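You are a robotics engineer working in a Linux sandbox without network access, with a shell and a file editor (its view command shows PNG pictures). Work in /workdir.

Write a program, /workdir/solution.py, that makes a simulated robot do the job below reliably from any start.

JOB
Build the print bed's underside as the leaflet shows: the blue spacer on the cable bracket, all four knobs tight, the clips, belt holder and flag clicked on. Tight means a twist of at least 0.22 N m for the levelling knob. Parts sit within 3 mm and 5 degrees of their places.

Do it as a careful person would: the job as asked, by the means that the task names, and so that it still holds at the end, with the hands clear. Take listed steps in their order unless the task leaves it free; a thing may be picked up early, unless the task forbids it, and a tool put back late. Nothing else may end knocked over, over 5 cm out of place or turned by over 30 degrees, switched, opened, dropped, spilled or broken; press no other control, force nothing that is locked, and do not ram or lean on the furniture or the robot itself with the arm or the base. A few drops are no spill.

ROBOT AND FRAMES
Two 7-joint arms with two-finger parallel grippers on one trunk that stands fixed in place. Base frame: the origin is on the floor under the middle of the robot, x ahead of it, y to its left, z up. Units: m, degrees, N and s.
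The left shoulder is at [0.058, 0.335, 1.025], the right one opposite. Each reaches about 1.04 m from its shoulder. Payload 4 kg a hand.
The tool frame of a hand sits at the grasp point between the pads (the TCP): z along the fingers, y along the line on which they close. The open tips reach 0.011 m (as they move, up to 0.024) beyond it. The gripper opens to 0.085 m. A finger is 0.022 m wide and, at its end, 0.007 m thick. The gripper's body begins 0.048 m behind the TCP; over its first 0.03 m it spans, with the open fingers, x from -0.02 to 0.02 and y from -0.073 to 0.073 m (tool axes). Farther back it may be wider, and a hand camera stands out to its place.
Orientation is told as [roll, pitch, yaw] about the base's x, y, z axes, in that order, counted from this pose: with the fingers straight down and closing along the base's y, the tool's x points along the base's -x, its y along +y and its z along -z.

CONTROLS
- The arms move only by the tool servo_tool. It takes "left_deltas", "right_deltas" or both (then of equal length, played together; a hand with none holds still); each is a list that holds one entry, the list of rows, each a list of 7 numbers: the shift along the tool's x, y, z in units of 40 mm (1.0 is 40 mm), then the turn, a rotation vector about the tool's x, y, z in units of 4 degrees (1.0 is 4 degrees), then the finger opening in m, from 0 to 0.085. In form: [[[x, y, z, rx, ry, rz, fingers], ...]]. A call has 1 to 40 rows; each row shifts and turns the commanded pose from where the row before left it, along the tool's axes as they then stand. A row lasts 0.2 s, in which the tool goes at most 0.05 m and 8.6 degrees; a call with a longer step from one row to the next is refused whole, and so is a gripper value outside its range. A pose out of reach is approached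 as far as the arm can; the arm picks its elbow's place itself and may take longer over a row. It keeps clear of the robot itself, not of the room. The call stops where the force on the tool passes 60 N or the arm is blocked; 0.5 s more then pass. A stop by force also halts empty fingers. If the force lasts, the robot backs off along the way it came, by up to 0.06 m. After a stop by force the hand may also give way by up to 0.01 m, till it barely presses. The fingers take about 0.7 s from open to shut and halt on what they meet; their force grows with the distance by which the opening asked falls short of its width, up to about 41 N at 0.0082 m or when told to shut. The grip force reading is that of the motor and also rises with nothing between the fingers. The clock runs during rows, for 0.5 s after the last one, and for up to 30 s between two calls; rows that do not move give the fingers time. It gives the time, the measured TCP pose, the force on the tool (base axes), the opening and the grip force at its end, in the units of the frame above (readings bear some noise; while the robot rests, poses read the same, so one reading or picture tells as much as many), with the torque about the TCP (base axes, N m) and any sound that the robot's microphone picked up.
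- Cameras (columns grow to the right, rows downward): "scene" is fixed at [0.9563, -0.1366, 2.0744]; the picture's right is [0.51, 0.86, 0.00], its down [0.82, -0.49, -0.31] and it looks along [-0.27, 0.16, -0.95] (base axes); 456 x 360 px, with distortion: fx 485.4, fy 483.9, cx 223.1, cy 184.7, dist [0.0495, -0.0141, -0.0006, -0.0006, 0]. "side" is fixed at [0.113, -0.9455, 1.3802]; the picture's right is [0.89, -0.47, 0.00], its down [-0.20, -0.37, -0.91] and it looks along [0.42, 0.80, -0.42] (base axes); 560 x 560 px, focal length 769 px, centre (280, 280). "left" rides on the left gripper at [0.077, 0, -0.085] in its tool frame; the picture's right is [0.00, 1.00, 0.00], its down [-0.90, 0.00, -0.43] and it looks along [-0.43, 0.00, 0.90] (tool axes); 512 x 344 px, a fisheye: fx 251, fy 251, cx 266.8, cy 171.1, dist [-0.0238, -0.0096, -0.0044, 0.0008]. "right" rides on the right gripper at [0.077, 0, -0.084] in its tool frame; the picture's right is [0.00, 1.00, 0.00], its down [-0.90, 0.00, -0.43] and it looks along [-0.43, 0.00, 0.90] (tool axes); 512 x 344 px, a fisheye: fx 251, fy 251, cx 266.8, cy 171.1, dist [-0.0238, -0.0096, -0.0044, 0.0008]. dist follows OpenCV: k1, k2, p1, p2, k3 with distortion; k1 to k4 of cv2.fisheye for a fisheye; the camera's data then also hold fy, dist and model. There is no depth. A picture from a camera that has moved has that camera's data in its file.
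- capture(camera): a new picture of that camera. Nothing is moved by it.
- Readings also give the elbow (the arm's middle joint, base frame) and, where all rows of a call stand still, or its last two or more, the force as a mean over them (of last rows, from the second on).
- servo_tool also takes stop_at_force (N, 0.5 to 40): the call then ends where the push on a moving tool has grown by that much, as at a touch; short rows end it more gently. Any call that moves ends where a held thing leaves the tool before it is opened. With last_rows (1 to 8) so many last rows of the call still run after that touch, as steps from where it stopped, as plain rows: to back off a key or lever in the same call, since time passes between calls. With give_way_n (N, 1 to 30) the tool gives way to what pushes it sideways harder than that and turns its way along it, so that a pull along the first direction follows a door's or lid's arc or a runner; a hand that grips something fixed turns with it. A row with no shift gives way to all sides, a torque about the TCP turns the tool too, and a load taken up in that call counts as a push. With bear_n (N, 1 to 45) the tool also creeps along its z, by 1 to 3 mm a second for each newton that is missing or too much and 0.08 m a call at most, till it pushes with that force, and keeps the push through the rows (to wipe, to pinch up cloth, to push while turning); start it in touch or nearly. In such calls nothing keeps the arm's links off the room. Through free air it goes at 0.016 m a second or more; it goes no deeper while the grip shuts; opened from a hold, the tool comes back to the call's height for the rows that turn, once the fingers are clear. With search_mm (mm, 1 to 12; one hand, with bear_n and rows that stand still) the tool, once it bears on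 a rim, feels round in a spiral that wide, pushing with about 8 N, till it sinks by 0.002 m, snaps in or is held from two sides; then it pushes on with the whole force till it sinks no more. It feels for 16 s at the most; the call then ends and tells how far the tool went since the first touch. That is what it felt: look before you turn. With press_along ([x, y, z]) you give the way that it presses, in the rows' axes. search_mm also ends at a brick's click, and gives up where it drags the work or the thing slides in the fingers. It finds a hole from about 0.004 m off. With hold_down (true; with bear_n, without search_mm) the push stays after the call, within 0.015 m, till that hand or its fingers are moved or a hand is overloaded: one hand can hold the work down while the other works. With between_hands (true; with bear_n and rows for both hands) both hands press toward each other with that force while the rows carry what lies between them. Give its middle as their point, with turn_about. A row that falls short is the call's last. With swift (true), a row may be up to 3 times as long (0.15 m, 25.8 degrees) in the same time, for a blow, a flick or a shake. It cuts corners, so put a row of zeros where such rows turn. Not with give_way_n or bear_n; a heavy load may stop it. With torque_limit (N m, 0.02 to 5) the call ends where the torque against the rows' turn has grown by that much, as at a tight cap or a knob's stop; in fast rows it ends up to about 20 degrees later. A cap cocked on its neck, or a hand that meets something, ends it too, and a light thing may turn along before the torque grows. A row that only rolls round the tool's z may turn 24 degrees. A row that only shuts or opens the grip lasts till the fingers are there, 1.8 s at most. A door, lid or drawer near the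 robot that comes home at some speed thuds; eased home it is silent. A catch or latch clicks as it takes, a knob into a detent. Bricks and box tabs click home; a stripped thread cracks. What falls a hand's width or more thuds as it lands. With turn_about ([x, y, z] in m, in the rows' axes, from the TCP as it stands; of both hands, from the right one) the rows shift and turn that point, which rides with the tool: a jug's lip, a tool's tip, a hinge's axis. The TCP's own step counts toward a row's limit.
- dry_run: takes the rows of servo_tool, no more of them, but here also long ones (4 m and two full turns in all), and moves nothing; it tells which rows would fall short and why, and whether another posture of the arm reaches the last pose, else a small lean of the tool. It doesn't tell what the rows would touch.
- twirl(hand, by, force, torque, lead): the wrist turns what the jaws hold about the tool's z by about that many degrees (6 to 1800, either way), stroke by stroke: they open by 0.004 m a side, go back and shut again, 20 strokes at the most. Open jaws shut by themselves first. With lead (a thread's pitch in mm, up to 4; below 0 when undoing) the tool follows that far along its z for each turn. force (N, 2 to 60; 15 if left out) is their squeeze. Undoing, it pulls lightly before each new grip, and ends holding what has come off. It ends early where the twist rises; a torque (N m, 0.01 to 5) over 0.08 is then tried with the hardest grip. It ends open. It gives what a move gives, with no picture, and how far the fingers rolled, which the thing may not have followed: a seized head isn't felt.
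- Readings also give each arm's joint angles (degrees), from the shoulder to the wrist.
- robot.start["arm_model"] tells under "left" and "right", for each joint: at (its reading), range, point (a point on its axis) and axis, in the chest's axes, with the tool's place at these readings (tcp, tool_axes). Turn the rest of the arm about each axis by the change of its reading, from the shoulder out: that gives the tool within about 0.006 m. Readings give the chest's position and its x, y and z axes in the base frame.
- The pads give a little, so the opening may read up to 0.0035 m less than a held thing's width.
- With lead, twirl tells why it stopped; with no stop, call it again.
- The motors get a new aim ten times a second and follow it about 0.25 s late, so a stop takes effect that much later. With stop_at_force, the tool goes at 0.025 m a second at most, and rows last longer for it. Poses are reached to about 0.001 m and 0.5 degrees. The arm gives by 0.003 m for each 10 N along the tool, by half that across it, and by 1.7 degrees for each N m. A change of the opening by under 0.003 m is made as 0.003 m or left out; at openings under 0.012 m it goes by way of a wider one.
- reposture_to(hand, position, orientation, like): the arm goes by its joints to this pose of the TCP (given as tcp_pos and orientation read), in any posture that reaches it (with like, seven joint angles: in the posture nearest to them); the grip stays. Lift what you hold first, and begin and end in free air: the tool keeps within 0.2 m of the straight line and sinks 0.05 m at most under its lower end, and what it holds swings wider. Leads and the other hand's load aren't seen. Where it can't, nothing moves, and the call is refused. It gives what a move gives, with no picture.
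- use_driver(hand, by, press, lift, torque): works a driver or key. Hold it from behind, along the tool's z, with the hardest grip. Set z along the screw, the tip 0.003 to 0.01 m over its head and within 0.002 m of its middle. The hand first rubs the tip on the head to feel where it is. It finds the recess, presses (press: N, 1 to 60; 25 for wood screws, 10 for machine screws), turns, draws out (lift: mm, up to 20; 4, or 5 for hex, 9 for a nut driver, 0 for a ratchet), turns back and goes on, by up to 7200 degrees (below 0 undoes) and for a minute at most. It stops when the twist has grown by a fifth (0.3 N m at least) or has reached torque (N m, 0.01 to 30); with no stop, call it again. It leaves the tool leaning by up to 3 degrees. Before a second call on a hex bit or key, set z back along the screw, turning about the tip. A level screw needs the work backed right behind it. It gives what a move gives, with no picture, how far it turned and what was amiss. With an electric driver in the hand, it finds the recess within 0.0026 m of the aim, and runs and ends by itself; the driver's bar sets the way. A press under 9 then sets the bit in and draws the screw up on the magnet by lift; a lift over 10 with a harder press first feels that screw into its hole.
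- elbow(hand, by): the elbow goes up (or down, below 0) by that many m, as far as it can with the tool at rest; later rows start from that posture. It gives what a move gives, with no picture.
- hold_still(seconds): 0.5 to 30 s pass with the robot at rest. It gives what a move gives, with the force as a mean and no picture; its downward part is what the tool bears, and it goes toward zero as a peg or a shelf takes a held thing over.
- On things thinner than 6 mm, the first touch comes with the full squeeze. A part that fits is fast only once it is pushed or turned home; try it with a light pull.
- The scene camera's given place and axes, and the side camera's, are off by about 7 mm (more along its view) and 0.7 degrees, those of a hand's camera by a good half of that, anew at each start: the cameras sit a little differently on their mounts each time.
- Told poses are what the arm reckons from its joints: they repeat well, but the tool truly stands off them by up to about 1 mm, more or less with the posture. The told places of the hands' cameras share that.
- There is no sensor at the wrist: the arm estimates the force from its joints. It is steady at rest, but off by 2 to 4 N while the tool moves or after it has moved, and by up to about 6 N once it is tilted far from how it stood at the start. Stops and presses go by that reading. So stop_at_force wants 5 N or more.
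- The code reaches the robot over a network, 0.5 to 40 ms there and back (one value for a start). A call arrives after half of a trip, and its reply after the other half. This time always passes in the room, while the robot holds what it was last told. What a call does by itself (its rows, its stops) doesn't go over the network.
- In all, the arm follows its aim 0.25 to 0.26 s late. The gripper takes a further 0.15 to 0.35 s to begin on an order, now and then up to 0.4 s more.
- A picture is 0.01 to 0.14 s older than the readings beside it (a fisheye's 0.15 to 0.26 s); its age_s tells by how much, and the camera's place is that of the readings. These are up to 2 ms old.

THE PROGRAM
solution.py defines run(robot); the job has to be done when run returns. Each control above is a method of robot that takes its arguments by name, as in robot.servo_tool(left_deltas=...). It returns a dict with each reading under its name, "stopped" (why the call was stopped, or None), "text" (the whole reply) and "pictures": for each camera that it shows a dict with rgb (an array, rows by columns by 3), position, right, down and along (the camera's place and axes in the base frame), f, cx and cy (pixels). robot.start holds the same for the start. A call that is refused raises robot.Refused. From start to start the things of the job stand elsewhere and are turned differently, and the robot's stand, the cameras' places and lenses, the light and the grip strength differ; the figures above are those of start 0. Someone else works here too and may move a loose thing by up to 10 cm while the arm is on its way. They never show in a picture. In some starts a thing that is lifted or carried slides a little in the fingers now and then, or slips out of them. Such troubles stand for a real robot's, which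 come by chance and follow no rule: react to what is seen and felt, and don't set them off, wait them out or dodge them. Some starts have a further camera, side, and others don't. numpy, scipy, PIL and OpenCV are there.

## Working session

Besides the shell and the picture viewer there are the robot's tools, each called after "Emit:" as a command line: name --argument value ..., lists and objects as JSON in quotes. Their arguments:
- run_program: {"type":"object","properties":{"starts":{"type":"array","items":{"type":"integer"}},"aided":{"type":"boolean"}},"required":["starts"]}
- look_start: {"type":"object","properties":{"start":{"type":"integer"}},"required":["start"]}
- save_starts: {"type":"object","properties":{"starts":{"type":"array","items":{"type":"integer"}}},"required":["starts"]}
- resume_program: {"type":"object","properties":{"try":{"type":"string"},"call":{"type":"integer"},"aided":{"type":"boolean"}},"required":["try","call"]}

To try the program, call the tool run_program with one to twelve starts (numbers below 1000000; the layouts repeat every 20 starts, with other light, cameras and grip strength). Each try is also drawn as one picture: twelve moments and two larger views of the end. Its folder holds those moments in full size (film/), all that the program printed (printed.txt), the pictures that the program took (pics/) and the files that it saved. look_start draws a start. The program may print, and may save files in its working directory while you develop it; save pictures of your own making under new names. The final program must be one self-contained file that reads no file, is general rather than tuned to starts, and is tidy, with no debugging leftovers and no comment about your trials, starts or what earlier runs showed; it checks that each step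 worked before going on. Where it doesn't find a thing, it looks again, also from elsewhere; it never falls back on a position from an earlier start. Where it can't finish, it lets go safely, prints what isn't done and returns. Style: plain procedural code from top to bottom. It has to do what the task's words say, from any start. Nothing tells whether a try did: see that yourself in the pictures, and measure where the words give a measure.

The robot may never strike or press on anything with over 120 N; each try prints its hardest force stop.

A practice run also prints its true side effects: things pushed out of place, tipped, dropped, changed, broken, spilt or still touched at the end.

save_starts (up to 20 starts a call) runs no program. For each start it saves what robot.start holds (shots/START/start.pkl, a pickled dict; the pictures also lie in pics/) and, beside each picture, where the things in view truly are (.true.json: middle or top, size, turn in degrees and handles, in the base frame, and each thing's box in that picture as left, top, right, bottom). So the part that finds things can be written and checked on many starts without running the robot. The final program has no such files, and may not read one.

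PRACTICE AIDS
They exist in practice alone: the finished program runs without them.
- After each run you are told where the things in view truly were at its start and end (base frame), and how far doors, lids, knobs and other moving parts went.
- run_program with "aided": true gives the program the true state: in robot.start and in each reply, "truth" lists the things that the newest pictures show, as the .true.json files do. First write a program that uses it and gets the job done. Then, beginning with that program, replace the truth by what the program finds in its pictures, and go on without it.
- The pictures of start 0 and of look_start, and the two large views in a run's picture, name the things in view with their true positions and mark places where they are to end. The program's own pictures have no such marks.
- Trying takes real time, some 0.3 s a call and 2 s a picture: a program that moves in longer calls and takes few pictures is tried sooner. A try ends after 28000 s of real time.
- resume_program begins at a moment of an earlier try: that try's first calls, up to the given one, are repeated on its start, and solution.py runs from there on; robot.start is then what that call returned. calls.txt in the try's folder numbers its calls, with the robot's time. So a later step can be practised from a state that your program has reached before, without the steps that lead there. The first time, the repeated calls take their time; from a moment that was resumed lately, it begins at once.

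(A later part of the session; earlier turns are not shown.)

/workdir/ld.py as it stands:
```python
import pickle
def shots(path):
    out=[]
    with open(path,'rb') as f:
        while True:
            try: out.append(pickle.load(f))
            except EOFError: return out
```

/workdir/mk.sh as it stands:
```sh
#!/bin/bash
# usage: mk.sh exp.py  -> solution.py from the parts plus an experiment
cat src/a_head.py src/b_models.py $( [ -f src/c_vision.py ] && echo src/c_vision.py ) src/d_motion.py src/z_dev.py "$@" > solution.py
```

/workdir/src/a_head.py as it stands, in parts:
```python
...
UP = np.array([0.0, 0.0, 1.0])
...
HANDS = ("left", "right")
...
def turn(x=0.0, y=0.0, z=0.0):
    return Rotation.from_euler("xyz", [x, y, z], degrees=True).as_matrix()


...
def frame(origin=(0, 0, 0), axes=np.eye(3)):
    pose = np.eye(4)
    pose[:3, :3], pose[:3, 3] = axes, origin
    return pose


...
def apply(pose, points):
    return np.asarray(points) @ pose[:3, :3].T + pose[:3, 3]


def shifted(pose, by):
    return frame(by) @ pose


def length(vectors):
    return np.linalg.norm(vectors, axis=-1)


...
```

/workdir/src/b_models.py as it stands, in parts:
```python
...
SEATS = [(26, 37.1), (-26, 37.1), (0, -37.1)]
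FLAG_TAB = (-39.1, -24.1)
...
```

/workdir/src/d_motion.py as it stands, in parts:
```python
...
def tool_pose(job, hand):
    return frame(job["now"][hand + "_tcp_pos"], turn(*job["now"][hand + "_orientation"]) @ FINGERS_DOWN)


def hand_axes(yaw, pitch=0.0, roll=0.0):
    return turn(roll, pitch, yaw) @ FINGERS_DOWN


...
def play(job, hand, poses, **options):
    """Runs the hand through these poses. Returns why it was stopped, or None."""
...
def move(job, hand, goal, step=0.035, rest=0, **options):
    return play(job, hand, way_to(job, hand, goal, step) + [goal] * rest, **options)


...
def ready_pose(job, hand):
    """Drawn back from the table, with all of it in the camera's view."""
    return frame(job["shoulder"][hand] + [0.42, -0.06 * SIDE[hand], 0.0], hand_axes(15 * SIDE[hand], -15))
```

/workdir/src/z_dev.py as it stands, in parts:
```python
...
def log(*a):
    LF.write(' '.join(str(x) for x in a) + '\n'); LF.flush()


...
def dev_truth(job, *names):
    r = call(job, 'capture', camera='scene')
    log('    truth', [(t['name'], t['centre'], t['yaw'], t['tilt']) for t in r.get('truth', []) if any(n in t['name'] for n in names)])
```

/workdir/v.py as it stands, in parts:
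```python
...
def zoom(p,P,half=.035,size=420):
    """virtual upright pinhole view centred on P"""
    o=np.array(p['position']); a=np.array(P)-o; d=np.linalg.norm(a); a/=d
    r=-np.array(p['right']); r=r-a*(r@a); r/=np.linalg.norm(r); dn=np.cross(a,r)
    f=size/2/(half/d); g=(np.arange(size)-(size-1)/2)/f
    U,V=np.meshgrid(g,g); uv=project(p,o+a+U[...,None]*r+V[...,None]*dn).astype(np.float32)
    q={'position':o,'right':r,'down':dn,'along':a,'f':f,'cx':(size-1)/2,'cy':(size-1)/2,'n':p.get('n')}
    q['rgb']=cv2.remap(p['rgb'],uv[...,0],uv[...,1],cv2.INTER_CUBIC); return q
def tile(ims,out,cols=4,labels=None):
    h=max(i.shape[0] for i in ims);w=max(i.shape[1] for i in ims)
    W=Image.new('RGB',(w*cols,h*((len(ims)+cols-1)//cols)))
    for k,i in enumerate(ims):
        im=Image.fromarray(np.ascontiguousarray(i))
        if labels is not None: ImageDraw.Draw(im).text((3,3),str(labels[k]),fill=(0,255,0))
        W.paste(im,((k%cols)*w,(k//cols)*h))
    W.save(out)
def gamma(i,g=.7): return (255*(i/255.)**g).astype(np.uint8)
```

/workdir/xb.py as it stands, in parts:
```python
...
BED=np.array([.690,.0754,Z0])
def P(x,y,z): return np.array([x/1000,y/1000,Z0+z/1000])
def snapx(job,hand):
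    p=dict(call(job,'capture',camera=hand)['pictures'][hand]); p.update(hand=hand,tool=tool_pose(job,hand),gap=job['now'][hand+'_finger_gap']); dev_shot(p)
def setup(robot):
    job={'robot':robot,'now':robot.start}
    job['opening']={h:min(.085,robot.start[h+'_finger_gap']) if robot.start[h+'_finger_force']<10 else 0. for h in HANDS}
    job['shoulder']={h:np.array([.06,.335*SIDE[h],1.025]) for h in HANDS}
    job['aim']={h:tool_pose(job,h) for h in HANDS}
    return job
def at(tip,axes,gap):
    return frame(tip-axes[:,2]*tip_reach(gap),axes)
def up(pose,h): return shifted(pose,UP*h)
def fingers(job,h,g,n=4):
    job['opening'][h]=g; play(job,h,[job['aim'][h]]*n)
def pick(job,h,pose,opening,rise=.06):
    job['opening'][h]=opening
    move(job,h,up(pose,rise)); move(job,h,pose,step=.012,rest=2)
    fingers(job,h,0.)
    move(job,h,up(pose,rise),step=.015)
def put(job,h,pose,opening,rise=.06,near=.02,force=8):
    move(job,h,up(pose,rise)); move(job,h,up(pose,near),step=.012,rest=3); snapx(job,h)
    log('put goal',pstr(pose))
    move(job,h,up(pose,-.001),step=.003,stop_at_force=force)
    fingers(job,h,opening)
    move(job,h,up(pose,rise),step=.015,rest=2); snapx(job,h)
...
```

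```bash
cd /workdir && head -1 runs/010_start0/log.txt; grep -E "##" runs/010_start0/log.txt | cut -c1-200; grep -o "{'.*sound.*" runs/010_start0/log.txt | head
```

```text
{'name': 'levelling knob', 'centre': [0.613, 0.001, 0.784], 'size': [0.036, 0.034, 0.016], 'yaw': -89.0, 'tilt': 0, 'foot_top_z': [0.776, 0.792]}
## 20 yaw -34.6 lag 0.4 Tz 0.05 F [3.7, 2.7, -0.9] gap 0.0345  
## 40 yaw -54.8 lag 0.2 Tz 0.15 F [1.8, 3.7, -0.4] gap 0.0345  
## 60 yaw -74.8 lag 0.2 Tz 0.1 F [3.8, 3.2, 0.4] gap 0.0345  
## 80 yaw -94.8 lag 0.2 Tz -0.03 F [2.2, 3.5, -0.8] gap 0.0345  
## 100 yaw -114.9 lag 0.1 Tz 0.03 F [2.6, 2.7, -1.0] gap 0.0345  
## 120 yaw -134.9 lag 0.1 Tz -0.09 F [3.4, 0.6, -0.6] gap 0.0345  
## 140 yaw -154.9 lag 0.1 Tz -0.14 F [2.9, 1.7, 0.6] gap 0.0345  
## 160 yaw -175.1 lag -0.1 Tz -0.05 F [2.2, -0.7, 1.2] gap 0.0345  
## 180 yaw 165.0 lag 0.0 Tz 0.13 F [2.4, -1.3, 0.4] gap 0.0345  
## truth ([0.613, 0.0, 0.783], 92.0) [([0.689, 0.074, 0.777], -91.0, 0)]
## 200 yaw -35.0 lag 0.0 Tz 0.15 F [-0.7, -0.9, 0.5] gap 0.0345  
## 220 yaw -55.0 lag 0.0 Tz -0.03 F [-0.2, -1.0, 0.2] gap 0.0345  
## 240 yaw -74.7 lag 0.3 Tz 0.18 F [0.4, 2.8, -0.9] gap 0.0345  
## 260 yaw -94.7 lag 0.3 Tz -0.04 F [2.9, 1.8, 0.7] gap 0.0345  
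## 280 yaw -115.0 lag 0.0 Tz 0.1 F [4.3, 2.8, 0.2] gap 0.0345  
## 300 yaw -134.9 lag 0.1 Tz -0.05 F [1.7, 1.4, 0.4] gap 0.0345  
## 320 yaw -154.9 lag 0.1 Tz 0.07 F [3.4, -0.8, -0.7] gap 0.0345  
## 340 yaw -174.9 lag 0.1 Tz -0.05 F [4.0, -1.8, -1.2] gap 0.0345  
## 360 yaw 164.8 lag -0.2 Tz 0.03 F [1.8, -2.3, -0.9] gap 0.0345  
## truth ([0.613, 0.001, 0.783], -88.0) [([0.689, 0.075, 0.777], -91.0, 0)]
## 380 yaw -34.8 lag 0.2 Tz 0.15 F [1.0, 0.2, 1.0] gap 0.0345  
## 400 yaw -54.5 lag 0.5 Tz 0.13 F [0.0, 0.0, -0.1] gap 0.0345  
## 420 yaw -74.1 lag 0.9 Tz 0.43 F [2.7, 0.6, -1.1] gap 0.0339  
## 440 yaw -93.9 lag 1.1 Tz 0.71 F [1.0, 1.1, -0.6] gap 0.0345  
## 460 yaw -113.4 lag 1.6 Tz 0.69 F [2.9, 1.9, -0.7] gap 0.0348  
## 480 yaw -135.6 lag -0.6 Tz 0.38 F [-2.2, -0.5, 2.1] gap 0.036  
## 500 yaw -155.0 lag 0.0 Tz 0.73 F [-2.8, 1.0, 2.3] gap 0.0348  
## 520 yaw -176.0 lag -1.0 Tz 0.51 F [-0.3, 1.2, 0.3] gap 0.0357  
## 540 yaw 165.2 lag 0.2 Tz 0.88 F [-1.4, 3.0, 0.0] gap 0.0351  
## truth ([0.613, 0.001, 0.783], 170.0) [([0.689, 0.074, 0.777], -91.0, 0)]
## 560 yaw -34.6 lag 0.4 Tz 0.29 F [1.9, 2.1, 1.1] gap 0.0357  
## 580 yaw -53.5 lag 1.5 Tz 0.77 F [-0.4, -1.6, 0.5] gap 0.0351  
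## 600 yaw -76.5 lag -1.5 Tz 0.24 F [-1.1, -1.3, -0.1] gap 0.0351  
## 620 yaw -93.9 lag 1.1 Tz 0.68 F [-2.4, -1.4, -0.5] gap 0.0357  
## 640 yaw -114.6 lag 0.4 Tz 0.13 F [-2.6, 1.0, -0.3] gap 0.0351  
## 660 yaw -134.1 lag 0.9 Tz 0.41 F [-0.8, 1.6, -0.2] gap 0.0357  
## 680 yaw -154.9 lag 0.1 Tz 0.09 F [-0.8, 1.7, -0.7] gap 0.0348  
## 700 yaw -174.0 lag 1.0 Tz 0.42 F [3.2, -1.6, 1.1] gap 0.036  
## 720 yaw 165.7 lag 0.7 Tz 0.46 F [1.5, -3.0, -0.9] gap 0.0345  
## truth ([0.613, 0.001, 0.783], 166.0) [([0.689, 0.074, 0.777], -91.0, 0)]
## 740 yaw -34.0 lag 1.0 Tz 0.53 F [-0.2, -2.6, 1.0] gap 0.036  
## 760 yaw -53.5 lag 1.5 Tz 0.68 F [-0.7, -6.0, -1.6] gap 0.0345  
## 780 yaw -75.8 lag -0.8 Tz 0.44 F [-0.6, -1.3, -0.8] gap 0.0357  
## 800 yaw -95.2 lag -0.2 Tz 0.73 F [-3.1, -0.3, 0.8] gap 0.0351  
## 820 yaw -115.7 lag -0.7 Tz 0.22 F [-2.0, -0.2, 0.4] gap 0.0357  
## 840 yaw -135.5 lag -0.5 Tz 0.71 F [-1.2, -0.1, -0.3] gap 0.0357  
## 860 yaw -156.3 lag -1.3 Tz 0.15 F [0.9, 0.1, 0.8] gap 0.0351  
## 880 yaw -175.4 lag -0.4 Tz 0.72 F [1.9, 0.0, -0.7] gap 0.0357  
## 900 yaw 163.5 lag -1.5 Tz -0.1 F [-0.5, -3.0, 0.3] gap 0.0348  
## truth ([0.613, 0.001, 0.783], 161.0) [([0.69, 0.075, 0.777], -91.0, 0)]
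## 920 yaw -33.8 lag 1.2 Tz 0.61 F [-0.3, -2.0, 0.6] gap 0.036  
## 940 yaw -54.7 lag 0.3 Tz 0.33 F [-1.4, -2.0, 0.6] gap 0.0345  
## 960 yaw -74.2 lag 0.8 Tz 0.63 F [-2.0, -2.4, -0.5] gap 0.036  
## 980 yaw -93.9 lag 1.1 Tz 0.63 F [-1.0, 0.5, -0.8] gap 0.0345  
## 1000 yaw -114.3 lag 0.7 Tz 0.35 F [-0.9, -0.1, -0.4] gap 0.036  
## 1020 yaw -133.6 lag 1.4 Tz 0.94 F [0.3, -1.9, -2.7] gap 0.0348  
## 1040 yaw -154.6 lag 0.4 Tz 0.28 F [0.0, 0.0, -1.0] gap 0.0357  
## 1060 yaw -173.7 lag 1.3 Tz 0.8 F [0.7, 0.0, -1.9] gap 0.0351  
## 1080 yaw 165.5 lag 0.5 Tz 0.3 F [1.7, -1.0, 0.4] gap 0.0357  
## truth ([0.613, 0.001, 0.783], 156.0) [([0.69, 0.075, 0.777], -91.0, 0)]
## 1100 yaw -33.6 lag 1.4 Tz 0.48 F [1.8, 0.6, 0.6] gap 0.0357  
## 1120 yaw -54.9 lag 0.1 Tz 0.25 F [0.7, -0.1, 0.7] gap 0.0351  
## 1140 yaw -73.8 lag 1.2 Tz 0.6 F [-1.0, 0.5, 2.8] gap 0.0357  
## 1160 yaw -94.9 lag 0.1 Tz 0.04 F [-0.2, -0.6, -0.6] gap 0.0348  
## 1180 yaw -114.0 lag 1.0 Tz 0.63 F [1.2, 0.6, -0.3] gap 0.036  
## 1200 yaw -134.3 lag 0.7 Tz 0.35 F [-0.9, 0.1, 1.6] gap 0.0345  
## 1220 yaw -154.4 lag 0.6 Tz 0.22 F [-1.0, -0.6, -2.4] gap 0.036  
## 1240 yaw -173.7 lag 1.3 Tz 0.59 F [1.9, -2.1, -1.0] gap 0.0345  
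## 1260 yaw 165.6 lag 0.6 Tz 0.23 F [-0.6, -3.3, -1.2] gap 0.036  
## truth ([0.613, 0.001, 0.783], 151.0) [([0.69, 0.075, 0.777], -91.0, 0)]
```

```bash
cd /workdir
ls -la --time-style=full-iso runs/010_start0 | head -8; cat > e6.py <<'EOF'
def run(robot):
    job=setup(robot); L,R=HANDS
    move(job,R,up(job['aim'][R],.08))
    C=frame(BED+[0,0,.022],turn(z=-.5))
    def seat(i,z): return apply(C,np.array([*SEATS[i],z])/1000)
    def where(tag,h,g):
        e=(tool_pose(job,h)[:3,3]-g[:3,3])*1000
        log('##',tag,np.round(e,1),job['now'][h+'_contact_force'],job['now'][h+'_finger_gap'])
    for (x,y),i,pit in [((768.8,-212.4),0,27),((768.8,-272.5),2,6)]:
        A=hand_axes(-90,pit)
        zt=9.5 if pit>10 else 6.5
        pick(job,R,at(P(x,y,1.8+zt),A,.029),.045)
        put(job,R,at(seat(i,5.5+zt),A,.029),.038,near=.012)
        dev_truth(job,'linear')
    def press(h,g,opening):
        move(job,h,up(g,.06)); move(job,h,up(g,.012),step=.012,rest=3); snapx(job,h)
        move(job,h,up(g,-.003),step=.002,stop_at_force=8); where('touch',h,g)
        for k in range(8):
            move(job,h,up(job['aim'][h],-.0015),step=.0008,rest=1); where('push',h,g)
            if job['now'][h+'_contact_force'][2]>35: break
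        fingers(job,h,opening); move(job,h,up(g,.06),step=.015,rest=2); snapx(job,h)
    for (x,y),i,pit in [((700.7,-211.8),0,17),((636.7,-201.7),2,5)]:
        A=hand_axes(180,pit)
        pick(job,R,at(P(x,y,13),A,.033),.05)
        press(R,at(seat(i,4+13),A,.033),.042)
        dev_truth(job,'clip')
    A=hand_axes(180,0)
    pick(job,R,at(P(636.7,-136.6,4),A,.02),.04)
    press(R,at(apply(C,np.array([*FLAG_TAB,8])/1000),A,.02),.028)
    pick(job,R,at(P(636.7,-72.6,6),hand_axes(180,10),.03),.045)
    press(R,at(apply(C,np.array([0,0,10])/1000),hand_axes(-90,10),.03),.038)
    move(job,R,ready_pose(job,R))
EOF
./mk.sh xb.py e6.py; tail -1 runs/010_start0/calls.txt
```

```text
total 1348
drwxr-xr-x  4 agent agent    4096 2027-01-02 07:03:39.879713109 +0000 .
drwxr-xr-x 14 agent agent    4096 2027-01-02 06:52:11.571684077 +0000 ..
-rw-r--r--  1 agent agent    4016 1970-01-01 00:00:00.000000000 +0000 calls.txt
drwxr-xr-x  2 agent agent    4096 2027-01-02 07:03:39.867713108 +0000 film
-rw-r--r--  1 agent agent 1324493 1970-01-01 00:00:00.000000000 +0000 film.png
-rw-r--r--  1 agent agent   13859 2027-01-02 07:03:30.579712716 +0000 log.txt
drwxr-xr-x  2 agent agent    4096 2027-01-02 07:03:30.575486264 +0000 pics
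188 429.1 s capture
```

Emit:
resume_program --try "010_start0" --call 188 --aided true

```text
start 0: the program ran to its end; ended at 585 s after 104 calls; force stops 0; side effects: none; picture: runs/011_start0/film.png
truly, at the start (base frame, m): cable bracket middle [0.827, 0.209, 0.758], turned -180.0 degrees; short bed spacer middle [0.777, 0.225, 0.756], turned -90.0 degrees; long bed spacer middle [0.73, 0.225, 0.758], turned -90.0 degrees; long bed spacer middle [0.683, 0.225, 0.758], turned -90.0 degrees; long bed spacer middle [0.636, 0.225, 0.758], turned -90.0 degrees; bed carriage middle [0.715, 0.363, 0.767], turned -90.0 degrees; linear bearing middle [0.769, -0.213, 0.76], turned -90.0 degrees; linear bearing middle [0.769, -0.273, 0.76], turned -90.0 degrees; linear bearing middle [0.701, -0.273, 0.76], turned -90.0 degrees; levelling knob middle [0.771, -0.073, 0.757], turned -90.0 degrees; levelling knob middle [0.771, -0.143, 0.757], turned -90.0 degrees; levelling knob middle [0.701, -0.073, 0.757], turned -90.0 degrees; levelling knob middle [0.701, -0.143, 0.757], turned -90.0 degrees; bearing clip middle [0.637, -0.202, 0.762], turned -90.0 degrees; bearing clip middle [0.637, -0.272, 0.762], turned -90.0 degrees; bearing clip middle [0.701, -0.212, 0.762], turned -90.0 degrees
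truly, at the end (base frame, m): cable bracket middle [0.795, 0.145, 0.758], turned -98.0 degrees; long bed spacer middle [0.769, 0.011, 0.76], turned -11.0 degrees; long bed spacer middle [0.616, 0.152, 0.762], turned -78.0 degrees; long bed spacer middle [0.614, 0.001, 0.762], turned -88.0 degrees; bed carriage middle [0.69, 0.076, 0.777], turned -91.0 degrees; linear bearing middle [0.716, 0.112, 0.786], turned -90.0 degrees; linear bearing middle [0.69, 0.038, 0.786], turned -89.0 degrees; linear bearing middle [0.7, -0.272, 0.76], turned -90.0 degrees; levelling knob middle [0.77, -0.073, 0.757], turned -90.0 degrees; levelling knob middle [0.77, -0.143, 0.757], turned -90.0 degrees; levelling knob middle [0.614, 0.001, 0.783], turned 152.0 degrees; levelling knob middle [0.7, -0.143, 0.757], turned -90.0 degrees; bearing clip middle [0.689, 0.039, 0.789], turned -90.0 degrees; bearing clip middle [0.636, -0.271, 0.762], turned -90.0 degrees; bearing clip middle [0.716, 0.112, 0.789], turned -90.0 degrees; belt holder middle [0.69, 0.078, 0.793], turned 90.0 degrees
```

```bash
cd /workdir; grep -E "##|truth|STOP|sound|heard|\{'[^sb]" runs/011_start0/log.txt | cut -c1-260; python -c "
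from ld import *; from v import *
S=shots('runs/011_start0/shots.pkl')
ims=[gamma(zoom(s,s['tool'][:3,3]+s['tool'][:3,2]*.025-[0,0,.06 if k%2 else 0],.045,300)['rgb']) for k,s in enumerate(S)]
tile(ims,'tmp/a.png',4,list(range(12)))
"
```

```text
    truth [('linear bearing', [0.716, 0.111, 0.786], -91.0, 11), ('linear bearing', [0.768, -0.273, 0.76], -90.0, 11), ('linear bearing', [0.7, -0.272, 0.76], -90.0, 11)]
    truth [('linear bearing', [0.716, 0.111, 0.786], -91.0, 11), ('linear bearing', [0.689, 0.038, 0.786], -90.0, 11), ('linear bearing', [0.7, -0.272, 0.76], -90.0, 11)]
  [33] t485.1 r  8 {'stop_at_force': 8} [711.2, 111.2, 809.3] [-0.1, 16.8, 179.9] F [2.1, 0.1, 2.2] Tz 0.16 g 32.8 40.9 q7 -38 STOP stopped in row 8 (right hand): the force on the tool changed by as much as was asked; the  
## touch [ 1.6 -1.1 -0.5] [2.1, 0.1, 2.2] 0.0328
## push [ 1.4 -1.  -0.6] [2.6, -1.0, 4.1] 0.0328
## push [ 1.4 -1.  -0.6] [1.9, -1.3, 5.2] 0.0328
## push [ 1.4 -1.  -0.6] [1.4, -1.8, 6.3] 0.0328
## push [ 1.3 -0.9 -0.7] [0.3, -2.5, 8.5] 0.0328
## push [ 1.3 -0.9 -0.7] [-0.3, -2.9, 9.6] 0.0328
## push [ 1.5 -0.8 -0.7] [-2.1, -3.3, 11.9] 0.0328
## push [ 1.4 -0.7 -0.8] [-1.7, -3.9, 12.8] 0.0328
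## push [ 1.5 -0.7 -0.8] [-3.7, -4.3, 15.2] 0.0328
    truth [('bearing clip', [0.636, -0.201, 0.762], -90.0, 0), ('bearing clip', [0.636, -0.271, 0.762], -90.0, 0), ('bearing clip', [0.716, 0.112, 0.789], -91.0, 0)]
  [53] t512.8 r  8 {'stop_at_force': 8} [687.0, 37.9, 815.6] [-0.2, 4.7, 179.9] F [0.0, -1.0, 2.8] Tz 0.06 g 32.8 40.2 q7 -30 STOP stopped in row 7 (right hand): the force on the tool changed by as much as was asked; the  
## touch [-0.7 -0.4  4.9] [0.0, -1.0, 2.8] 0.0328
## push [-0.9 -0.4  4.7] [-0.2, -0.9, 4.1] 0.0328
## push [-1.3 -0.5  2.4] [1.6, -0.2, 0.4] 0.0328
## push [-1.2 -0.3  1.8] [1.4, -0.2, 0.2] 0.0328
## push [-1.3 -0.3 -0.5] [1.3, -0.4, 0.7] 0.0328
## push [-1.3 -0.2 -0.5] [1.0, -0.5, 2.5] 0.0328
## push [-1.3 -0.2 -0.6] [0.0, -1.2, 5.1] 0.0328
## push [-1.3 -0.2 -0.6] [-0.6, -1.4, 6.3] 0.0328
## push [-1.2 -0.2 -0.6] [-1.0, -1.7, 7.5] 0.0328
    truth [('bearing clip', [0.689, 0.038, 0.789], -90.0, 0), ('bearing clip', [0.636, -0.271, 0.762], -90.0, 0), ('bearing clip', [0.716, 0.112, 0.789], -90.0, 0)]
## touch [1.  0.1 0.7] [-2.3, -2.3, 7.1] 0.02
## push [1.  0.1 0.7] [-3.0, -2.7, 8.5] 0.02
## push [1.1 0.1 0.6] [-3.5, -3.0, 9.8] 0.02
## push [1.1 0.1 0.6] [-4.6, -3.7, 12.3] 0.02
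## push [1.1 0.1 0.6] [-4.0, -4.4, 13.4] 0.02
## push [1.2 0.1 0.6] [-4.4, -4.7, 14.6] 0.02
## push [1.2 0.1 0.6] [-4.0, -3.8, 16.2] 0.02
## push [1.2 0.1 0.5] [-4.4, -4.2, 17.7] 0.02
## push [1.3 0.1 0.5] [-5.4, -4.9, 20.2] 0.02
  [92] t569.2 r  8 {'stop_at_force': 8} [690.5, 72.3, 812.8] [0.0, 10.0, -90.4] F [1.6, -0.9, 0.8] Tz 0.12 g 29.9 40.7 q7 59 STOP stopped in row 7 (right hand): the force on the tool changed by as much as was asked; the  
## touch [0.5 1.  9.1] [1.6, -0.9, 0.8] 0.0299
## push [0.5 1.  9.1] [0.6, -1.3, 3.3] 0.0299
## push [0.5 1.  9.1] [0.2, -1.6, 4.3] 0.0299
## push [0.5 1.  9. ] [-0.4, -1.9, 5.6] 0.0299
## push [0.7 1.1 9. ] [-1.4, -2.6, 7.9] 0.0299
## push [0.8 1.2 9. ] [-1.7, -2.8, 8.8] 0.0299
## push [1.2 1.5 9. ] [-2.5, -3.6, 10.8] 0.0299
## push [1.2 1.4 9. ] [-1.7, -2.6, 11.4] 0.0299
## push [1.2 1.4 9. ] [-2.4, -2.9, 12.7] 0.0299
```

View /workdir/tmp/a.png

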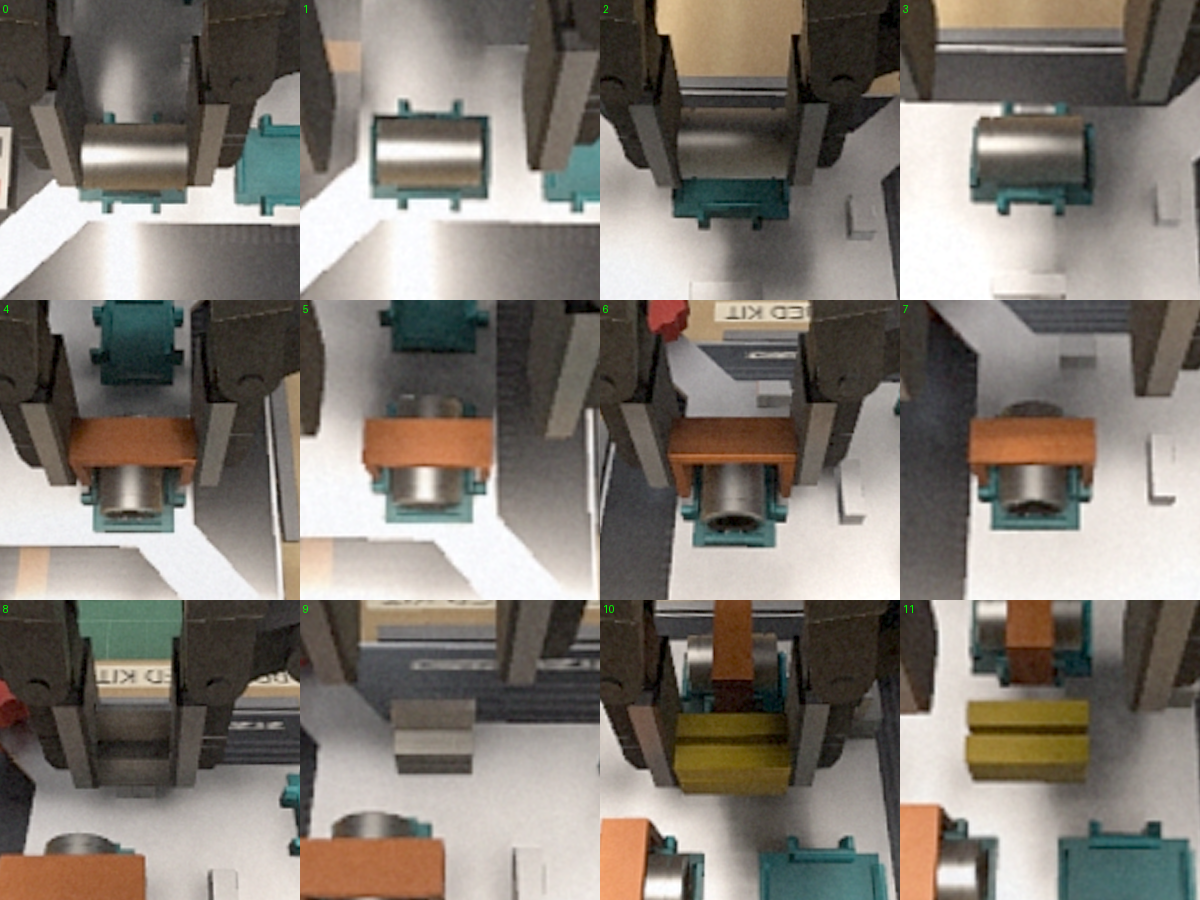

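```bash
cd /workdir && cat > e7.py <<'EOF'
def run(robot):
    job=setup(robot); L,R=HANDS
    C=frame(BED+[0,0,.022])
    def seat(i,z): return apply(C,np.array([*SEATS[i],z])/1000)
    def where(tag,h,g):
        e=(tool_pose(job,h)[:3,3]-g[:3,3])*1000
        log('##',tag,np.round(e,1),job['now'][h+'_contact_force'],job['now'][h+'_finger_gap'])
    def text(): log('## text',[l for l in job['now']['text'].split('\n') if not l.startswith(('left_','right_','chest','time_s'))])
    def press(h,g,opening,offs,z0=.012):
        move(job,h,up(g,.06))
        for dx,dy in offs:
            gg=shifted(g,[dx/1000,dy/1000,0])
            move(job,h,up(gg,z0),step=.012,rest=1)
            move(job,h,up(gg,.002),step=.002,stop_at_force=6); where(f'touch {dx} {dy}',h,g)
            e=tool_pose(job,h)[2,3]-g[2,3]
            if (dx,dy)!=offs[-1]: move(job,h,up(job['aim'][h],z0-e),step=.01)
        for f in (10,15,20,30,42):
            play(job,h,[job['aim'][h]]*8,bear_n=f,press_along=list(map(float,g[:3,:3].T@-UP))); where(f'bear {f}',h,g); text()
        move(job,h,up(job['aim'][h],.003),step=.001,stop_at_force=6); where('pull',h,g); text()
        fingers(job,h,opening); move(job,h,up(g,.06),step=.015,rest=2); snapx(job,h)
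    A=hand_axes(180,0)
    pick(job,R,at(P(636.7,-72.6,6),A,.03),.045)
    press(R,at(apply(C,np.array([0,0,10])/1000),hand_axes(-90,0),.03),.038,[(0,2),(0,1),(0,-2),(0,-1),(2,0),(-2,0),(0,0)])
    pick(job,R,at(P(636.7,-136.6,4),A,.02),.04)
    press(R,at(apply(C,np.array([*FLAG_TAB,8])/1000),A,.02),.028,[(2,0),(-2,0),(0,2),(0,0)])
    A=hand_axes(-90,6)
    pick(job,R,at(P(768.8,-272.5,8.3),A,.029),.045)
    put(job,R,at(seat(2,12),A,.029),.038,near=.012)
    A=hand_axes(180,5)
    pick(job,R,at(P(636.7,-201.7,13),A,.033),.05)
    press(R,at(seat(2,17),A,.033),.042,[(0,0)])
    dev_truth(job,'clip','holder','flag','carr')
EOF
./mk.sh xb.py e7.py
```

```text
(no output)
```

Emit:
resume_program --try "007_start0" --call 71 --aided true

```text
start 0: the program ran to its end; ended at 245 s after 87 calls; force stops 0; side effects: none; picture: runs/012_start0/film.png
truly, at the start (base frame, m): cable bracket middle [0.827, 0.209, 0.758], turned -180.0 degrees; short bed spacer middle [0.777, 0.225, 0.756], turned -90.0 degrees; long bed spacer middle [0.73, 0.225, 0.758], turned -90.0 degrees; long bed spacer middle [0.683, 0.225, 0.758], turned -90.0 degrees; long bed spacer middle [0.636, 0.225, 0.758], turned -90.0 degrees; bed carriage middle [0.715, 0.363, 0.767], turned -90.0 degrees; linear bearing middle [0.769, -0.213, 0.76], turned -90.0 degrees; linear bearing middle [0.769, -0.273, 0.76], turned -90.0 degrees; linear bearing middle [0.701, -0.273, 0.76], turned -90.0 degrees; levelling knob middle [0.771, -0.073, 0.757], turned -90.0 degrees; levelling knob middle [0.771, -0.143, 0.757], turned -90.0 degrees; levelling knob middle [0.701, -0.073, 0.757], turned -90.0 degrees; levelling knob middle [0.701, -0.143, 0.757], turned -90.0 degrees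; bearing clip middle [0.637, -0.202, 0.762], turned -90.0 degrees; bearing clip middle [0.637, -0.272, 0.762], turned -90.0 degrees; bearing clip middle [0.701, -0.212, 0.762], turned -90.0 degrees
truly, at the end (base frame, m): cable bracket middle [0.8, 0.155, 0.758], turned -95.0 degrees; short bed spacer middle [0.771, 0.157, 0.764], turned -82.0 degrees; long bed spacer middle [0.777, 0.017, 0.76], turned -15.0 degrees; long bed spacer middle [0.621, 0.158, 0.762], turned -78.0 degrees; long bed spacer middle [0.622, 0.007, 0.762], turned -88.0 degrees; bed carriage middle [0.697, 0.083, 0.777], turned -90.0 degrees; linear bearing middle [0.775, -0.206, 0.76], turned -90.0 degrees; linear bearing middle [0.692, 0.043, 0.788], turned -87.0 degrees; linear bearing middle [0.707, -0.266, 0.76], turned -90.0 degrees; levelling knob middle [0.777, -0.067, 0.757], turned -90.0 degrees; levelling knob middle [0.777, -0.137, 0.757], turned -90.0 degrees; levelling knob middle [0.707, -0.067, 0.757], turned -90.0 degrees; levelling knob middle [0.707, -0.137, 0.757], turned -90.0 degrees; bearing clip middle [0.695, 0.039, 0.792], turned -89.0 degrees; bearing clip middle [0.643, -0.266, 0.762], turned -90.0 degrees; bearing clip middle [0.707, -0.206, 0.762], turned -90.0 degrees
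```

```bash
cd /workdir; grep -E "##|truth" runs/012_start0/log.txt | grep -v "text \[\]" | cut -c1-330
```

```text
## touch 0 2 [-11.  -18.6  34. ] [0.0, 0.6, -0.2] 0.0299
## touch 0 1 [ -8.5 -13.3   9.5] [0.0, -0.3, 2.0] 0.0299
## touch 0 -2 [ -8.8 -10.5   9.4] [-0.6, -0.9, 0.5] 0.0299
## touch 0 -1 [-9.  -9.5  9.2] [0.3, -0.5, 0.5] 0.0299
## touch 2 0 [-7.6 -7.9  9.1] [-0.2, -0.5, 0.1] 0.0299
## touch -2 0 [-8.6 -7.1  8.9] [1.1, 0.2, 0.0] 0.0299
## touch 0 0 [-8.8 -5.9  9. ] [1.4, -0.1, 0.1] 0.0299
## bear 10 [-7.7 -6.1  8.3] [-1.8, -3.0, 10.4] 0.0299
## text ["right joints allow a turn about the tool's z of: [230.0, -110.0]"]
## bear 15 [-7.5 -6.   8.3] [-3.4, -4.2, 15.0] 0.0299
## text ["right joints allow a turn about the tool's z of: [230.0, -110.0]"]
## bear 20 [-7.3 -5.8  8.3] [-5.0, -5.5, 19.6] 0.0299
## text ["right joints allow a turn about the tool's z of: [230.0, -110.0]"]
## bear 30 [-7.2 -5.8  8.4] [-9.2, -8.5, 30.3] 0.0299
## text ["right joints allow a turn about the tool's z of: [230.0, -120.0]"]
## bear 42 [-6.4 -5.4  7.1] [-14.4, -12.4, 40.9] 0.0299
## text ["right joints allow a turn about the tool's z of: [230.0, -120.0]"]
## pull [-7.8 -6.3  7.2] [0.5, -0.4, 0.3] 0.0299
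## text ["right joints allow a turn about the tool's z of: [230.0, -110.0]", "stopped in row 2 (right hand): the force on the tool changed by as much as was asked; the commanded pose now lies on the row's line, as far along as the tool got"]
## touch 2 0 [ 1.4 -0.2  5.2] [-1.2, -1.2, 1.5] 0.0
## touch -2 0 [-1.4  0.1  5.3] [-0.5, 0.0, 2.4] 0.0
## touch 0 2 [0.1 2.1 5.6] [-1.5, -0.6, 6.9] 0.0
## touch 0 0 [-0.4 -0.2  5.3] [0.0, 0.0, 3.1] 0.0
## bear 10 [-0.3 -0.1  5.2] [-2.7, -1.6, 9.3] 0.0
## text ["right joints allow a turn about the tool's z of: [150.0, -210.0]"]
## bear 15 [-0.3 -0.1  5.2] [-4.8, -3.2, 14.3] 0.0
## text ["right joints allow a turn about the tool's z of: [150.0, -210.0]"]
## bear 20 [-0.2 -0.1  5.1] [-7.1, -4.7, 19.3] 0.0
## text ["right joints allow a turn about the tool's z of: [150.0, -210.0]"]
## bear 30 [-0.2  0.   5. ] [-11.8, -7.8, 30.7] 0.0
## text ["right joints allow a turn about the tool's z of: [150.0, -210.0]"]
## bear 42 [1.2 0.5 4.9] [-15.4, -10.3, 41.5] 0.0
## text ["right joints allow a turn about the tool's z of: [160.0, -210.0]"]
## pull [ 0.1 -0.1  5.4] [-0.4, 0.7, 1.9] 0.0
## text ["right joints allow a turn about the tool's z of: [150.0, -210.0]", "stopped in row 2 (right hand): the force on the tool changed by as much as was asked; the commanded pose now lies on the row's line, as far along as the tool got"]
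## touch 0 0 [-0.5 -0.8 11.3] [0.3, -2.1, 0.3] 0.0328
## bear 10 [ 1.  -1.7  8.4] [-1.3, -5.0, 9.4] 0.0328
## text ["right joints allow a turn about the tool's z of: [160.0, -210.0]"]
## bear 15 [ 1.  -1.7  8.3] [-3.1, -6.9, 14.8] 0.0328
## text ["right joints allow a turn about the tool's z of: [160.0, -210.0]"]
## bear 20 [ 1.1 -1.7  8.2] [-5.1, -8.4, 19.6] 0.0328
## text ["right joints allow a turn about the tool's z of: [160.0, -210.0]"]
## bear 30 [ 1.5 -1.6  7.9] [-8.0, -10.3, 29.8] 0.0328
## text ["right joints allow a turn about the tool's z of: [160.0, -210.0]"]
## bear 42 [5.1 1.4 7.1] [-10.5, -10.7, 41.9] 0.0328
## text ["right joints allow a turn about the tool's z of: [160.0, -210.0]"]
## pull [5.2 1.4 7.1] [-9.1, -9.7, 38.2] 0.0328
## text ["right joints allow a turn about the tool's z of: [160.0, -210.0]"]
    truth [('bed carriage', [0.697, 0.083, 0.777], -90.0, 0), ('bearing clip', [0.695, 0.039, 0.792], -89.0, 17), ('bearing clip', [0.643, -0.266, 0.762], -90.0, 0), ('bearing clip', [0.707, -0.206, 0.762], -90.0, 0)]
```

```bash
cd /workdir && head -16 runs/012_start0/log.txt | cut -c1-330; grep -n -A9 "pull \[-7.8" runs/012_start0/log.txt | cut -c1-250
```

```text
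  [1] t113.2 r  24  [636.8, -72.4, 837.6] [0.3, 0.1, 180.0] F [-0.5, -1.5, 0.4] Tz 0.01 g 45.2 0.0 q7 -23  
  [2] t115.3 r  8  [636.9, -73.3, 777.8] [0.2, 0.1, -179.9] F [0.3, 0.2, 0.6] Tz 0.08 g 45.2 0.1 q7 -23  
  [3] t117.2 r  4  [637.1, -73.5, 778.4] [0.2, 0.1, -179.9] F [0.3, 0.4, 0.2] Tz 0.03 g 29.9 40.6 q7 -23  
  [4] t118.7 r  5  [636.6, -73.0, 838.8] [0.2, 0.1, -179.9] F [-0.7, 0.6, -1.7] Tz -0.22 g 29.9 40.7 q7 -23  
  [5] t121.9 r  13  [678.1, 45.4, 858.7] [0.3, 0.3, -107.5] F [0.5, -0.7, 0.1] Tz 0.08 g 29.9 41.1 q7 41  {'right hand out of reach, approached as far as the arm can': 'row 11 (row 11: joint 4 at its end (1 is at the shoulder); short by 0.008 m and 3.0 degrees)'}
  [6] t122.8 r  6  [679.2, 51.1, 850.3] [0.6, 0.6, -103.9] F [-0.2, -0.7, -0.7] Tz 0.01 g 29.9 40.7 q7 45  {'right hand out of reach, approached as far as the arm can': 'row 2 (row 2: joint 4 at its end (1 is at the shoulder); short by 0.012 m and 4.0 degrees)'}
  [7] t125.5 r  27 {'stop_at_force': 6} [679.0, 56.8, 838.1] [1.0, 0.3, -100.1] F [0.0, 0.6, -0.2] Tz 0.07 g 29.9 40.6 q7 48  {'right hand out of reach, approached as far as the arm can': 'row 8 (row 8: joint 4 at its end (1 is at the shoulder); short by 0.003 m and 1.0 degrees)'}
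## touch 0 2 [-11.  -18.6  34. ] [0.0, 0.6, -0.2] 0.0299
  [8] t126.7 r  3  [678.9, 56.4, 815.8] [0.7, 0.4, -100.0] F [0.1, 0.2, 1.3] Tz 0.06 g 29.9 40.4 q7 48  
  [9] t127.6 r  3  [680.5, 60.8, 817.0] [0.9, 0.5, -97.6] F [0.8, 0.5, -0.7] Tz -0.07 g 29.9 40.4 q7 50  {'right hand out of reach, approached as far as the arm can': 'row 1 (row 1: joint 4 at its end (1 is at the shoulder); short by 0.007 m and 3.0 degrees)'}
  [10] t128.8 r  11 {'stop_at_force': 6} [681.5, 62.1, 813.6] [1.0, 0.6, -96.4] F [0.0, -0.3, 2.0] Tz 0.13 g 29.9 41.1 q7 52  {'right hand out of reach, approached as far as the arm can': 'row 3 (row 3: joint 4 at its end (1 is at the shoulder); short by 0.003 m and 1.0 degrees)'}
## touch 0 1 [ -8.5 -13.3   9.5] [0.0, -0.3, 2.0] 0.0299
  [11] t129.5 r  1  [680.7, 62.2, 816.2] [1.0, 0.6, -96.4] F [0.8, -0.4, -0.8] Tz -0.12 g 29.9 41.4 q7 52  
  [12] t130.2 r  3  [680.5, 64.0, 816.1] [1.1, 0.6, -95.5] F [0.7, -0.5, -0.3] Tz 0.0 g 29.9 41.0 q7 52  {'right hand out of reach, approached as far as the arm can': 'row 1 (row 1: joint 4 at its end (1 is at the shoulder); short by 0.007 m and 2.0 degrees)'}
  [13] t131.4 r  9 {'stop_at_force': 6} [681.2, 64.9, 813.5] [1.3, 0.7, -94.3] F [-0.6, -0.9, 0.5] Tz 0.01 g 29.9 41.4 q7 54  {'right hand out of reach, approached as far as the arm can': 'row 3 (row 3: joint 4 at its end (1 is at the shoulder); short by 0.003 m and 1.0 degrees)'}
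## touch 0 -2 [ -8.8 -10.5   9.4] [-0.6, -0.9, 0.5] 0.0299
49:## pull [-7.8 -6.3  7.2] [0.5, -0.4, 0.3] 0.0299
50-## text ["right joints allow a turn about the tool's z of: [230.0, -110.0]", "stopped in row 2 (right hand): the force on the tool changed by as much as was asked; the commanded pose now lies on the row's line, as far along as the tool got"]
51-  [32] t155.9 r  4  [680.8, 69.2, 811.2] [1.6, 0.9, -90.9] F [1.3, 0.2, -0.3] Tz 0.03 g 38.3 0.1 q7 57  
52-  [33] t157.0 r  6  [681.0, 69.5, 817.3] [1.7, 0.9, -90.9] F [-0.2, 1.0, -0.8] Tz -0.1 g 38.3 0.0 q7 57  {'right hand out of reach, approached as far as the arm can': 'row 1 (row 1: joint 4 at its end (1 is at the shoulder); short by 0.007 m and 1
53-  [35] t160.3 r  13  [637.5, -136.8, 837.2] [-0.3, -0.1, 179.9] F [1.1, -0.1, 0.0] Tz -0.08 g 41.2 0.2 q7 -4  
54-  [36] t162.4 r  8  [637.6, -137.3, 777.0] [-0.2, -0.1, -179.9] F [-0.6, -0.5, -0.1] Tz 0.01 g 41.2 0.1 q7 -3  
55-  [37] t164.3 r  4  [637.7, -137.3, 777.2] [-0.2, -0.1, -179.9] F [-0.5, -0.6, 0.3] Tz 0.02 g 20.0 40.9 q7 -3  
56-  [38] t165.9 r  5  [637.7, -136.6, 837.3] [-0.2, -0.1, -179.9] F [0.0, 0.2, -0.3] Tz 0.04 g 0.0 22.3 q7 -3 STOP stopped in row 5 (right hand): the held thing left the tool; the commanded pose is now the 
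57-  [39] t167.7 r  6  [650.2, 50.5, 861.5] [0.0, -0.2, -180.0] F [-0.6, -0.8, -1.1] Tz -0.02 g 0.0 21.7 q7 -27  
58-  [40] t169.4 r  6  [652.3, 50.9, 814.7] [0.1, 0.1, 180.0] F [-0.7, -1.2, 0.0] Tz -0.15 g 0.0 21.7 q7 -26  
```

View /workdir/runs/012_start0/film.png

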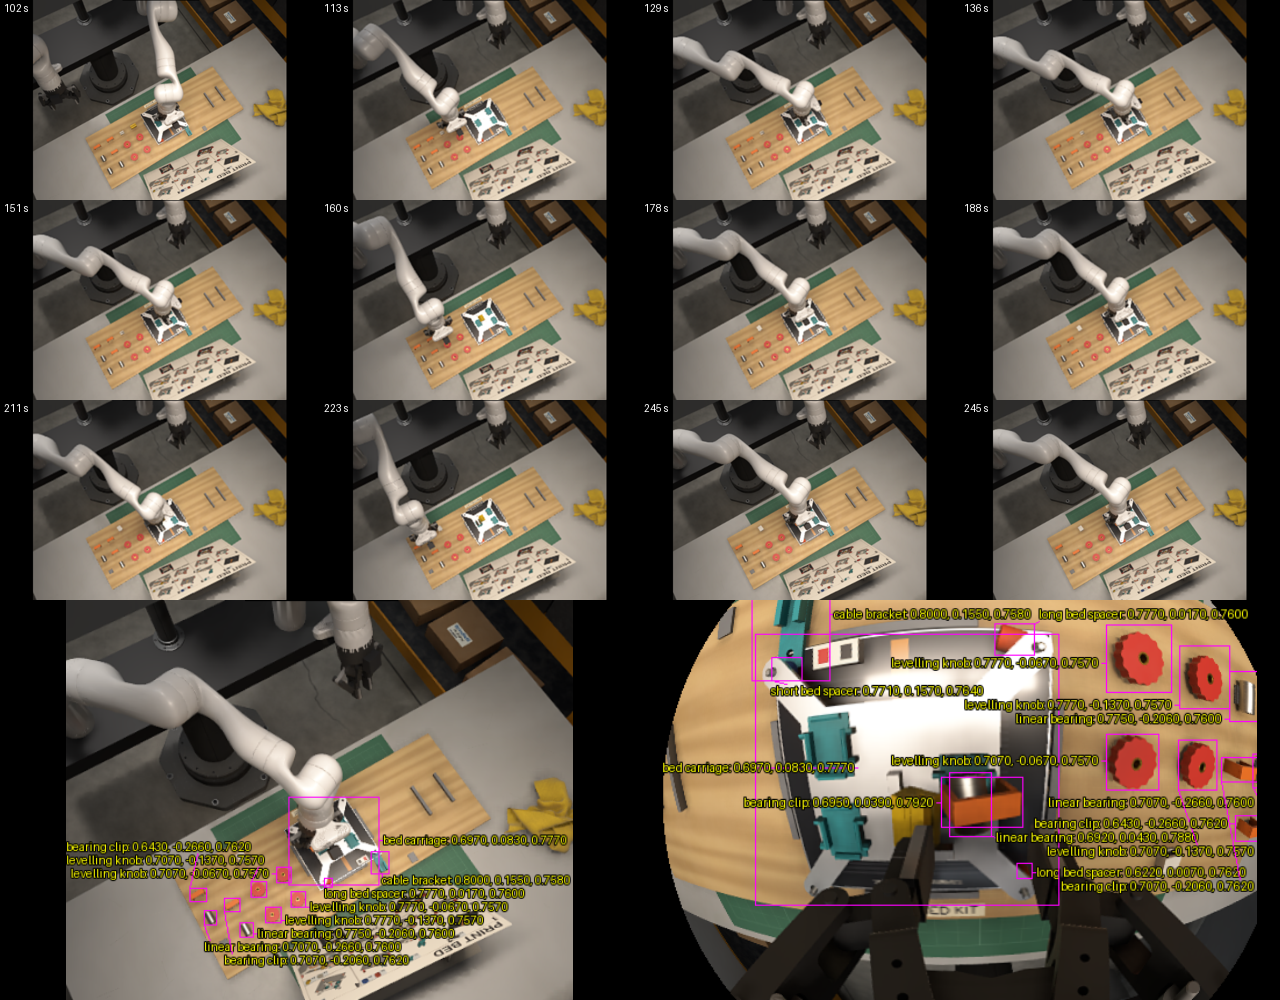

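```bash
cd /workdir
cat > e7.py <<'EOF'
def run(robot):
    job=setup(robot); L,R=HANDS
    C=frame(BED+[0,0,.022])
    def seat(i,z): return apply(C,np.array([*SEATS[i],z])/1000)
    def where(tag,h,g):
        e=(tool_pose(job,h)[:3,3]-g[:3,3])*1000
        log('##',tag,np.round(e,1),job['now'][h+'_contact_force'],job['now'][h+'_finger_gap'],[l for l in job['now']['text'].split('\n') if not l.startswith(('left','right','chest','time_s','stopped in'))])
    def press(h,g,opening,offs,z0=.012,k=.3):
        move(job,h,up(g,.06))
        for dx,dy in offs:
            gg=shifted(g,[dx/1000,dy/1000,0])
            move(job,h,up(gg,z0),step=.012,rest=1)
            move(job,h,up(gg,.002),step=.002,stop_at_force=6); where(f'touch {dx} {dy}',h,g)
            e=tool_pose(job,h)[2,3]-g[2,3]
            if (dx,dy)!=offs[-1]: move(job,h,up(job['aim'][h],z0-e),step=.01)
        inw=(job['shoulder'][h]-g[:3,3])*[1,1,0]; d=inw/length(inw)*k-UP
        for f in (10,16,22,30,42):
            play(job,h,[job['aim'][h]]*6,bear_n=f,press_along=list(map(float,g[:3,:3].T@d/length(d)))); where(f'bear {f}',h,g)
        move(job,h,up(job['aim'][h],.003),step=.001,stop_at_force=6); where('pull',h,g)
        fingers(job,h,opening); move(job,h,up(g,.06),step=.015,rest=2); snapx(job,h)
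    A=hand_axes(180,0)
    if 1:
        pick(job,L,at(P(636.7,-72.6,6),A,.03),.045)
        press(L,at(apply(C,np.array([0,0,10])/1000),hand_axes(90,0),.03),.038,[(0,2),(0,1),(0,-2),(0,-1),(2,0),(-2,0),(0,0)])
        move(job,L,ready_pose(job,L))
    A=hand_axes(-90,6)
    pick(job,R,at(P(768.8,-272.5,8.3),A,.029),.045)
    put(job,R,at(seat(2,12),A,.029),.038,near=.012)
    A=hand_axes(180,5)
    pick(job,R,at(P(636.7,-201.7,13),A,.033),.05)
    press(R,at(seat(2,17),A,.033),.042,[(0,0)],k=.2)
    A=hand_axes(180,0)
    pick(job,R,at(P(636.7,-136.6,4),A,.02),.04)
    press(R,at(apply(C,np.array([*FLAG_TAB,8])/1000),A,.02),.028,[(2,0),(-2,0),(0,2),(0,0)],k=.25)
    dev_truth(job,'clip','holder','flag','carr')
EOF
./mk.sh xb.py e7.py
```

```text
(no output)
```

Emit:
resume_program --try "007_start0" --call 71 --aided true

```text
start 0: the program ran to its end; ended at 246 s after 88 calls; force stops 0; side effects: none; picture: runs/013_start0/film.png
truly, at the start (base frame, m): cable bracket middle [0.827, 0.209, 0.758], turned -180.0 degrees; short bed spacer middle [0.777, 0.225, 0.756], turned -90.0 degrees; long bed spacer middle [0.73, 0.225, 0.758], turned -90.0 degrees; long bed spacer middle [0.683, 0.225, 0.758], turned -90.0 degrees; long bed spacer middle [0.636, 0.225, 0.758], turned -90.0 degrees; bed carriage middle [0.715, 0.363, 0.767], turned -90.0 degrees; linear bearing middle [0.769, -0.213, 0.76], turned -90.0 degrees; linear bearing middle [0.769, -0.273, 0.76], turned -90.0 degrees; linear bearing middle [0.701, -0.273, 0.76], turned -90.0 degrees; levelling knob middle [0.771, -0.073, 0.757], turned -90.0 degrees; levelling knob middle [0.771, -0.143, 0.757], turned -90.0 degrees; levelling knob middle [0.701, -0.073, 0.757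], turned -90.0 degrees; levelling knob middle [0.701, -0.143, 0.757], turned -90.0 degrees; bearing clip middle [0.637, -0.202, 0.762], turned -90.0 degrees; bearing clip middle [0.637, -0.272, 0.762], turned -90.0 degrees; bearing clip middle [0.701, -0.212, 0.762], turned -90.0 degrees
truly, at the end (base frame, m): cable bracket middle [0.795, 0.148, 0.758], turned -94.0 degrees; short bed spacer middle [0.765, 0.15, 0.764], turned -82.0 degrees; long bed spacer middle [0.771, 0.011, 0.76], turned -15.0 degrees; long bed spacer middle [0.615, 0.151, 0.762], turned -79.0 degrees; long bed spacer middle [0.616, 0.001, 0.762], turned -87.0 degrees; bed carriage middle [0.691, 0.076, 0.777], turned -90.0 degrees; linear bearing middle [0.769, -0.213, 0.76], turned -90.0 degrees; linear bearing middle [0.691, 0.038, 0.786], turned -90.0 degrees; linear bearing middle [0.701, -0.273, 0.76], turned -90.0 degrees; levelling knob middle [0.771, -0.073, 0.757], turned -90.0 degrees; levelling knob middle [0.771, -0.143, 0.757], turned -90.0 degrees; levelling knob middle [0.701, -0.073, 0.757], turned -90.0 degrees; levelling knob middle [0.701, -0.143, 0.757], turned -90.0 degrees; bearing clip middle [0.691, 0.039, 0.788], turned -90.0 degrees; bearing clip middle [0.637, -0.272, 0.762], turned -90.0 degrees; bearing clip middle [0.701, -0.212, 0.762], turned -90.0 degrees
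```

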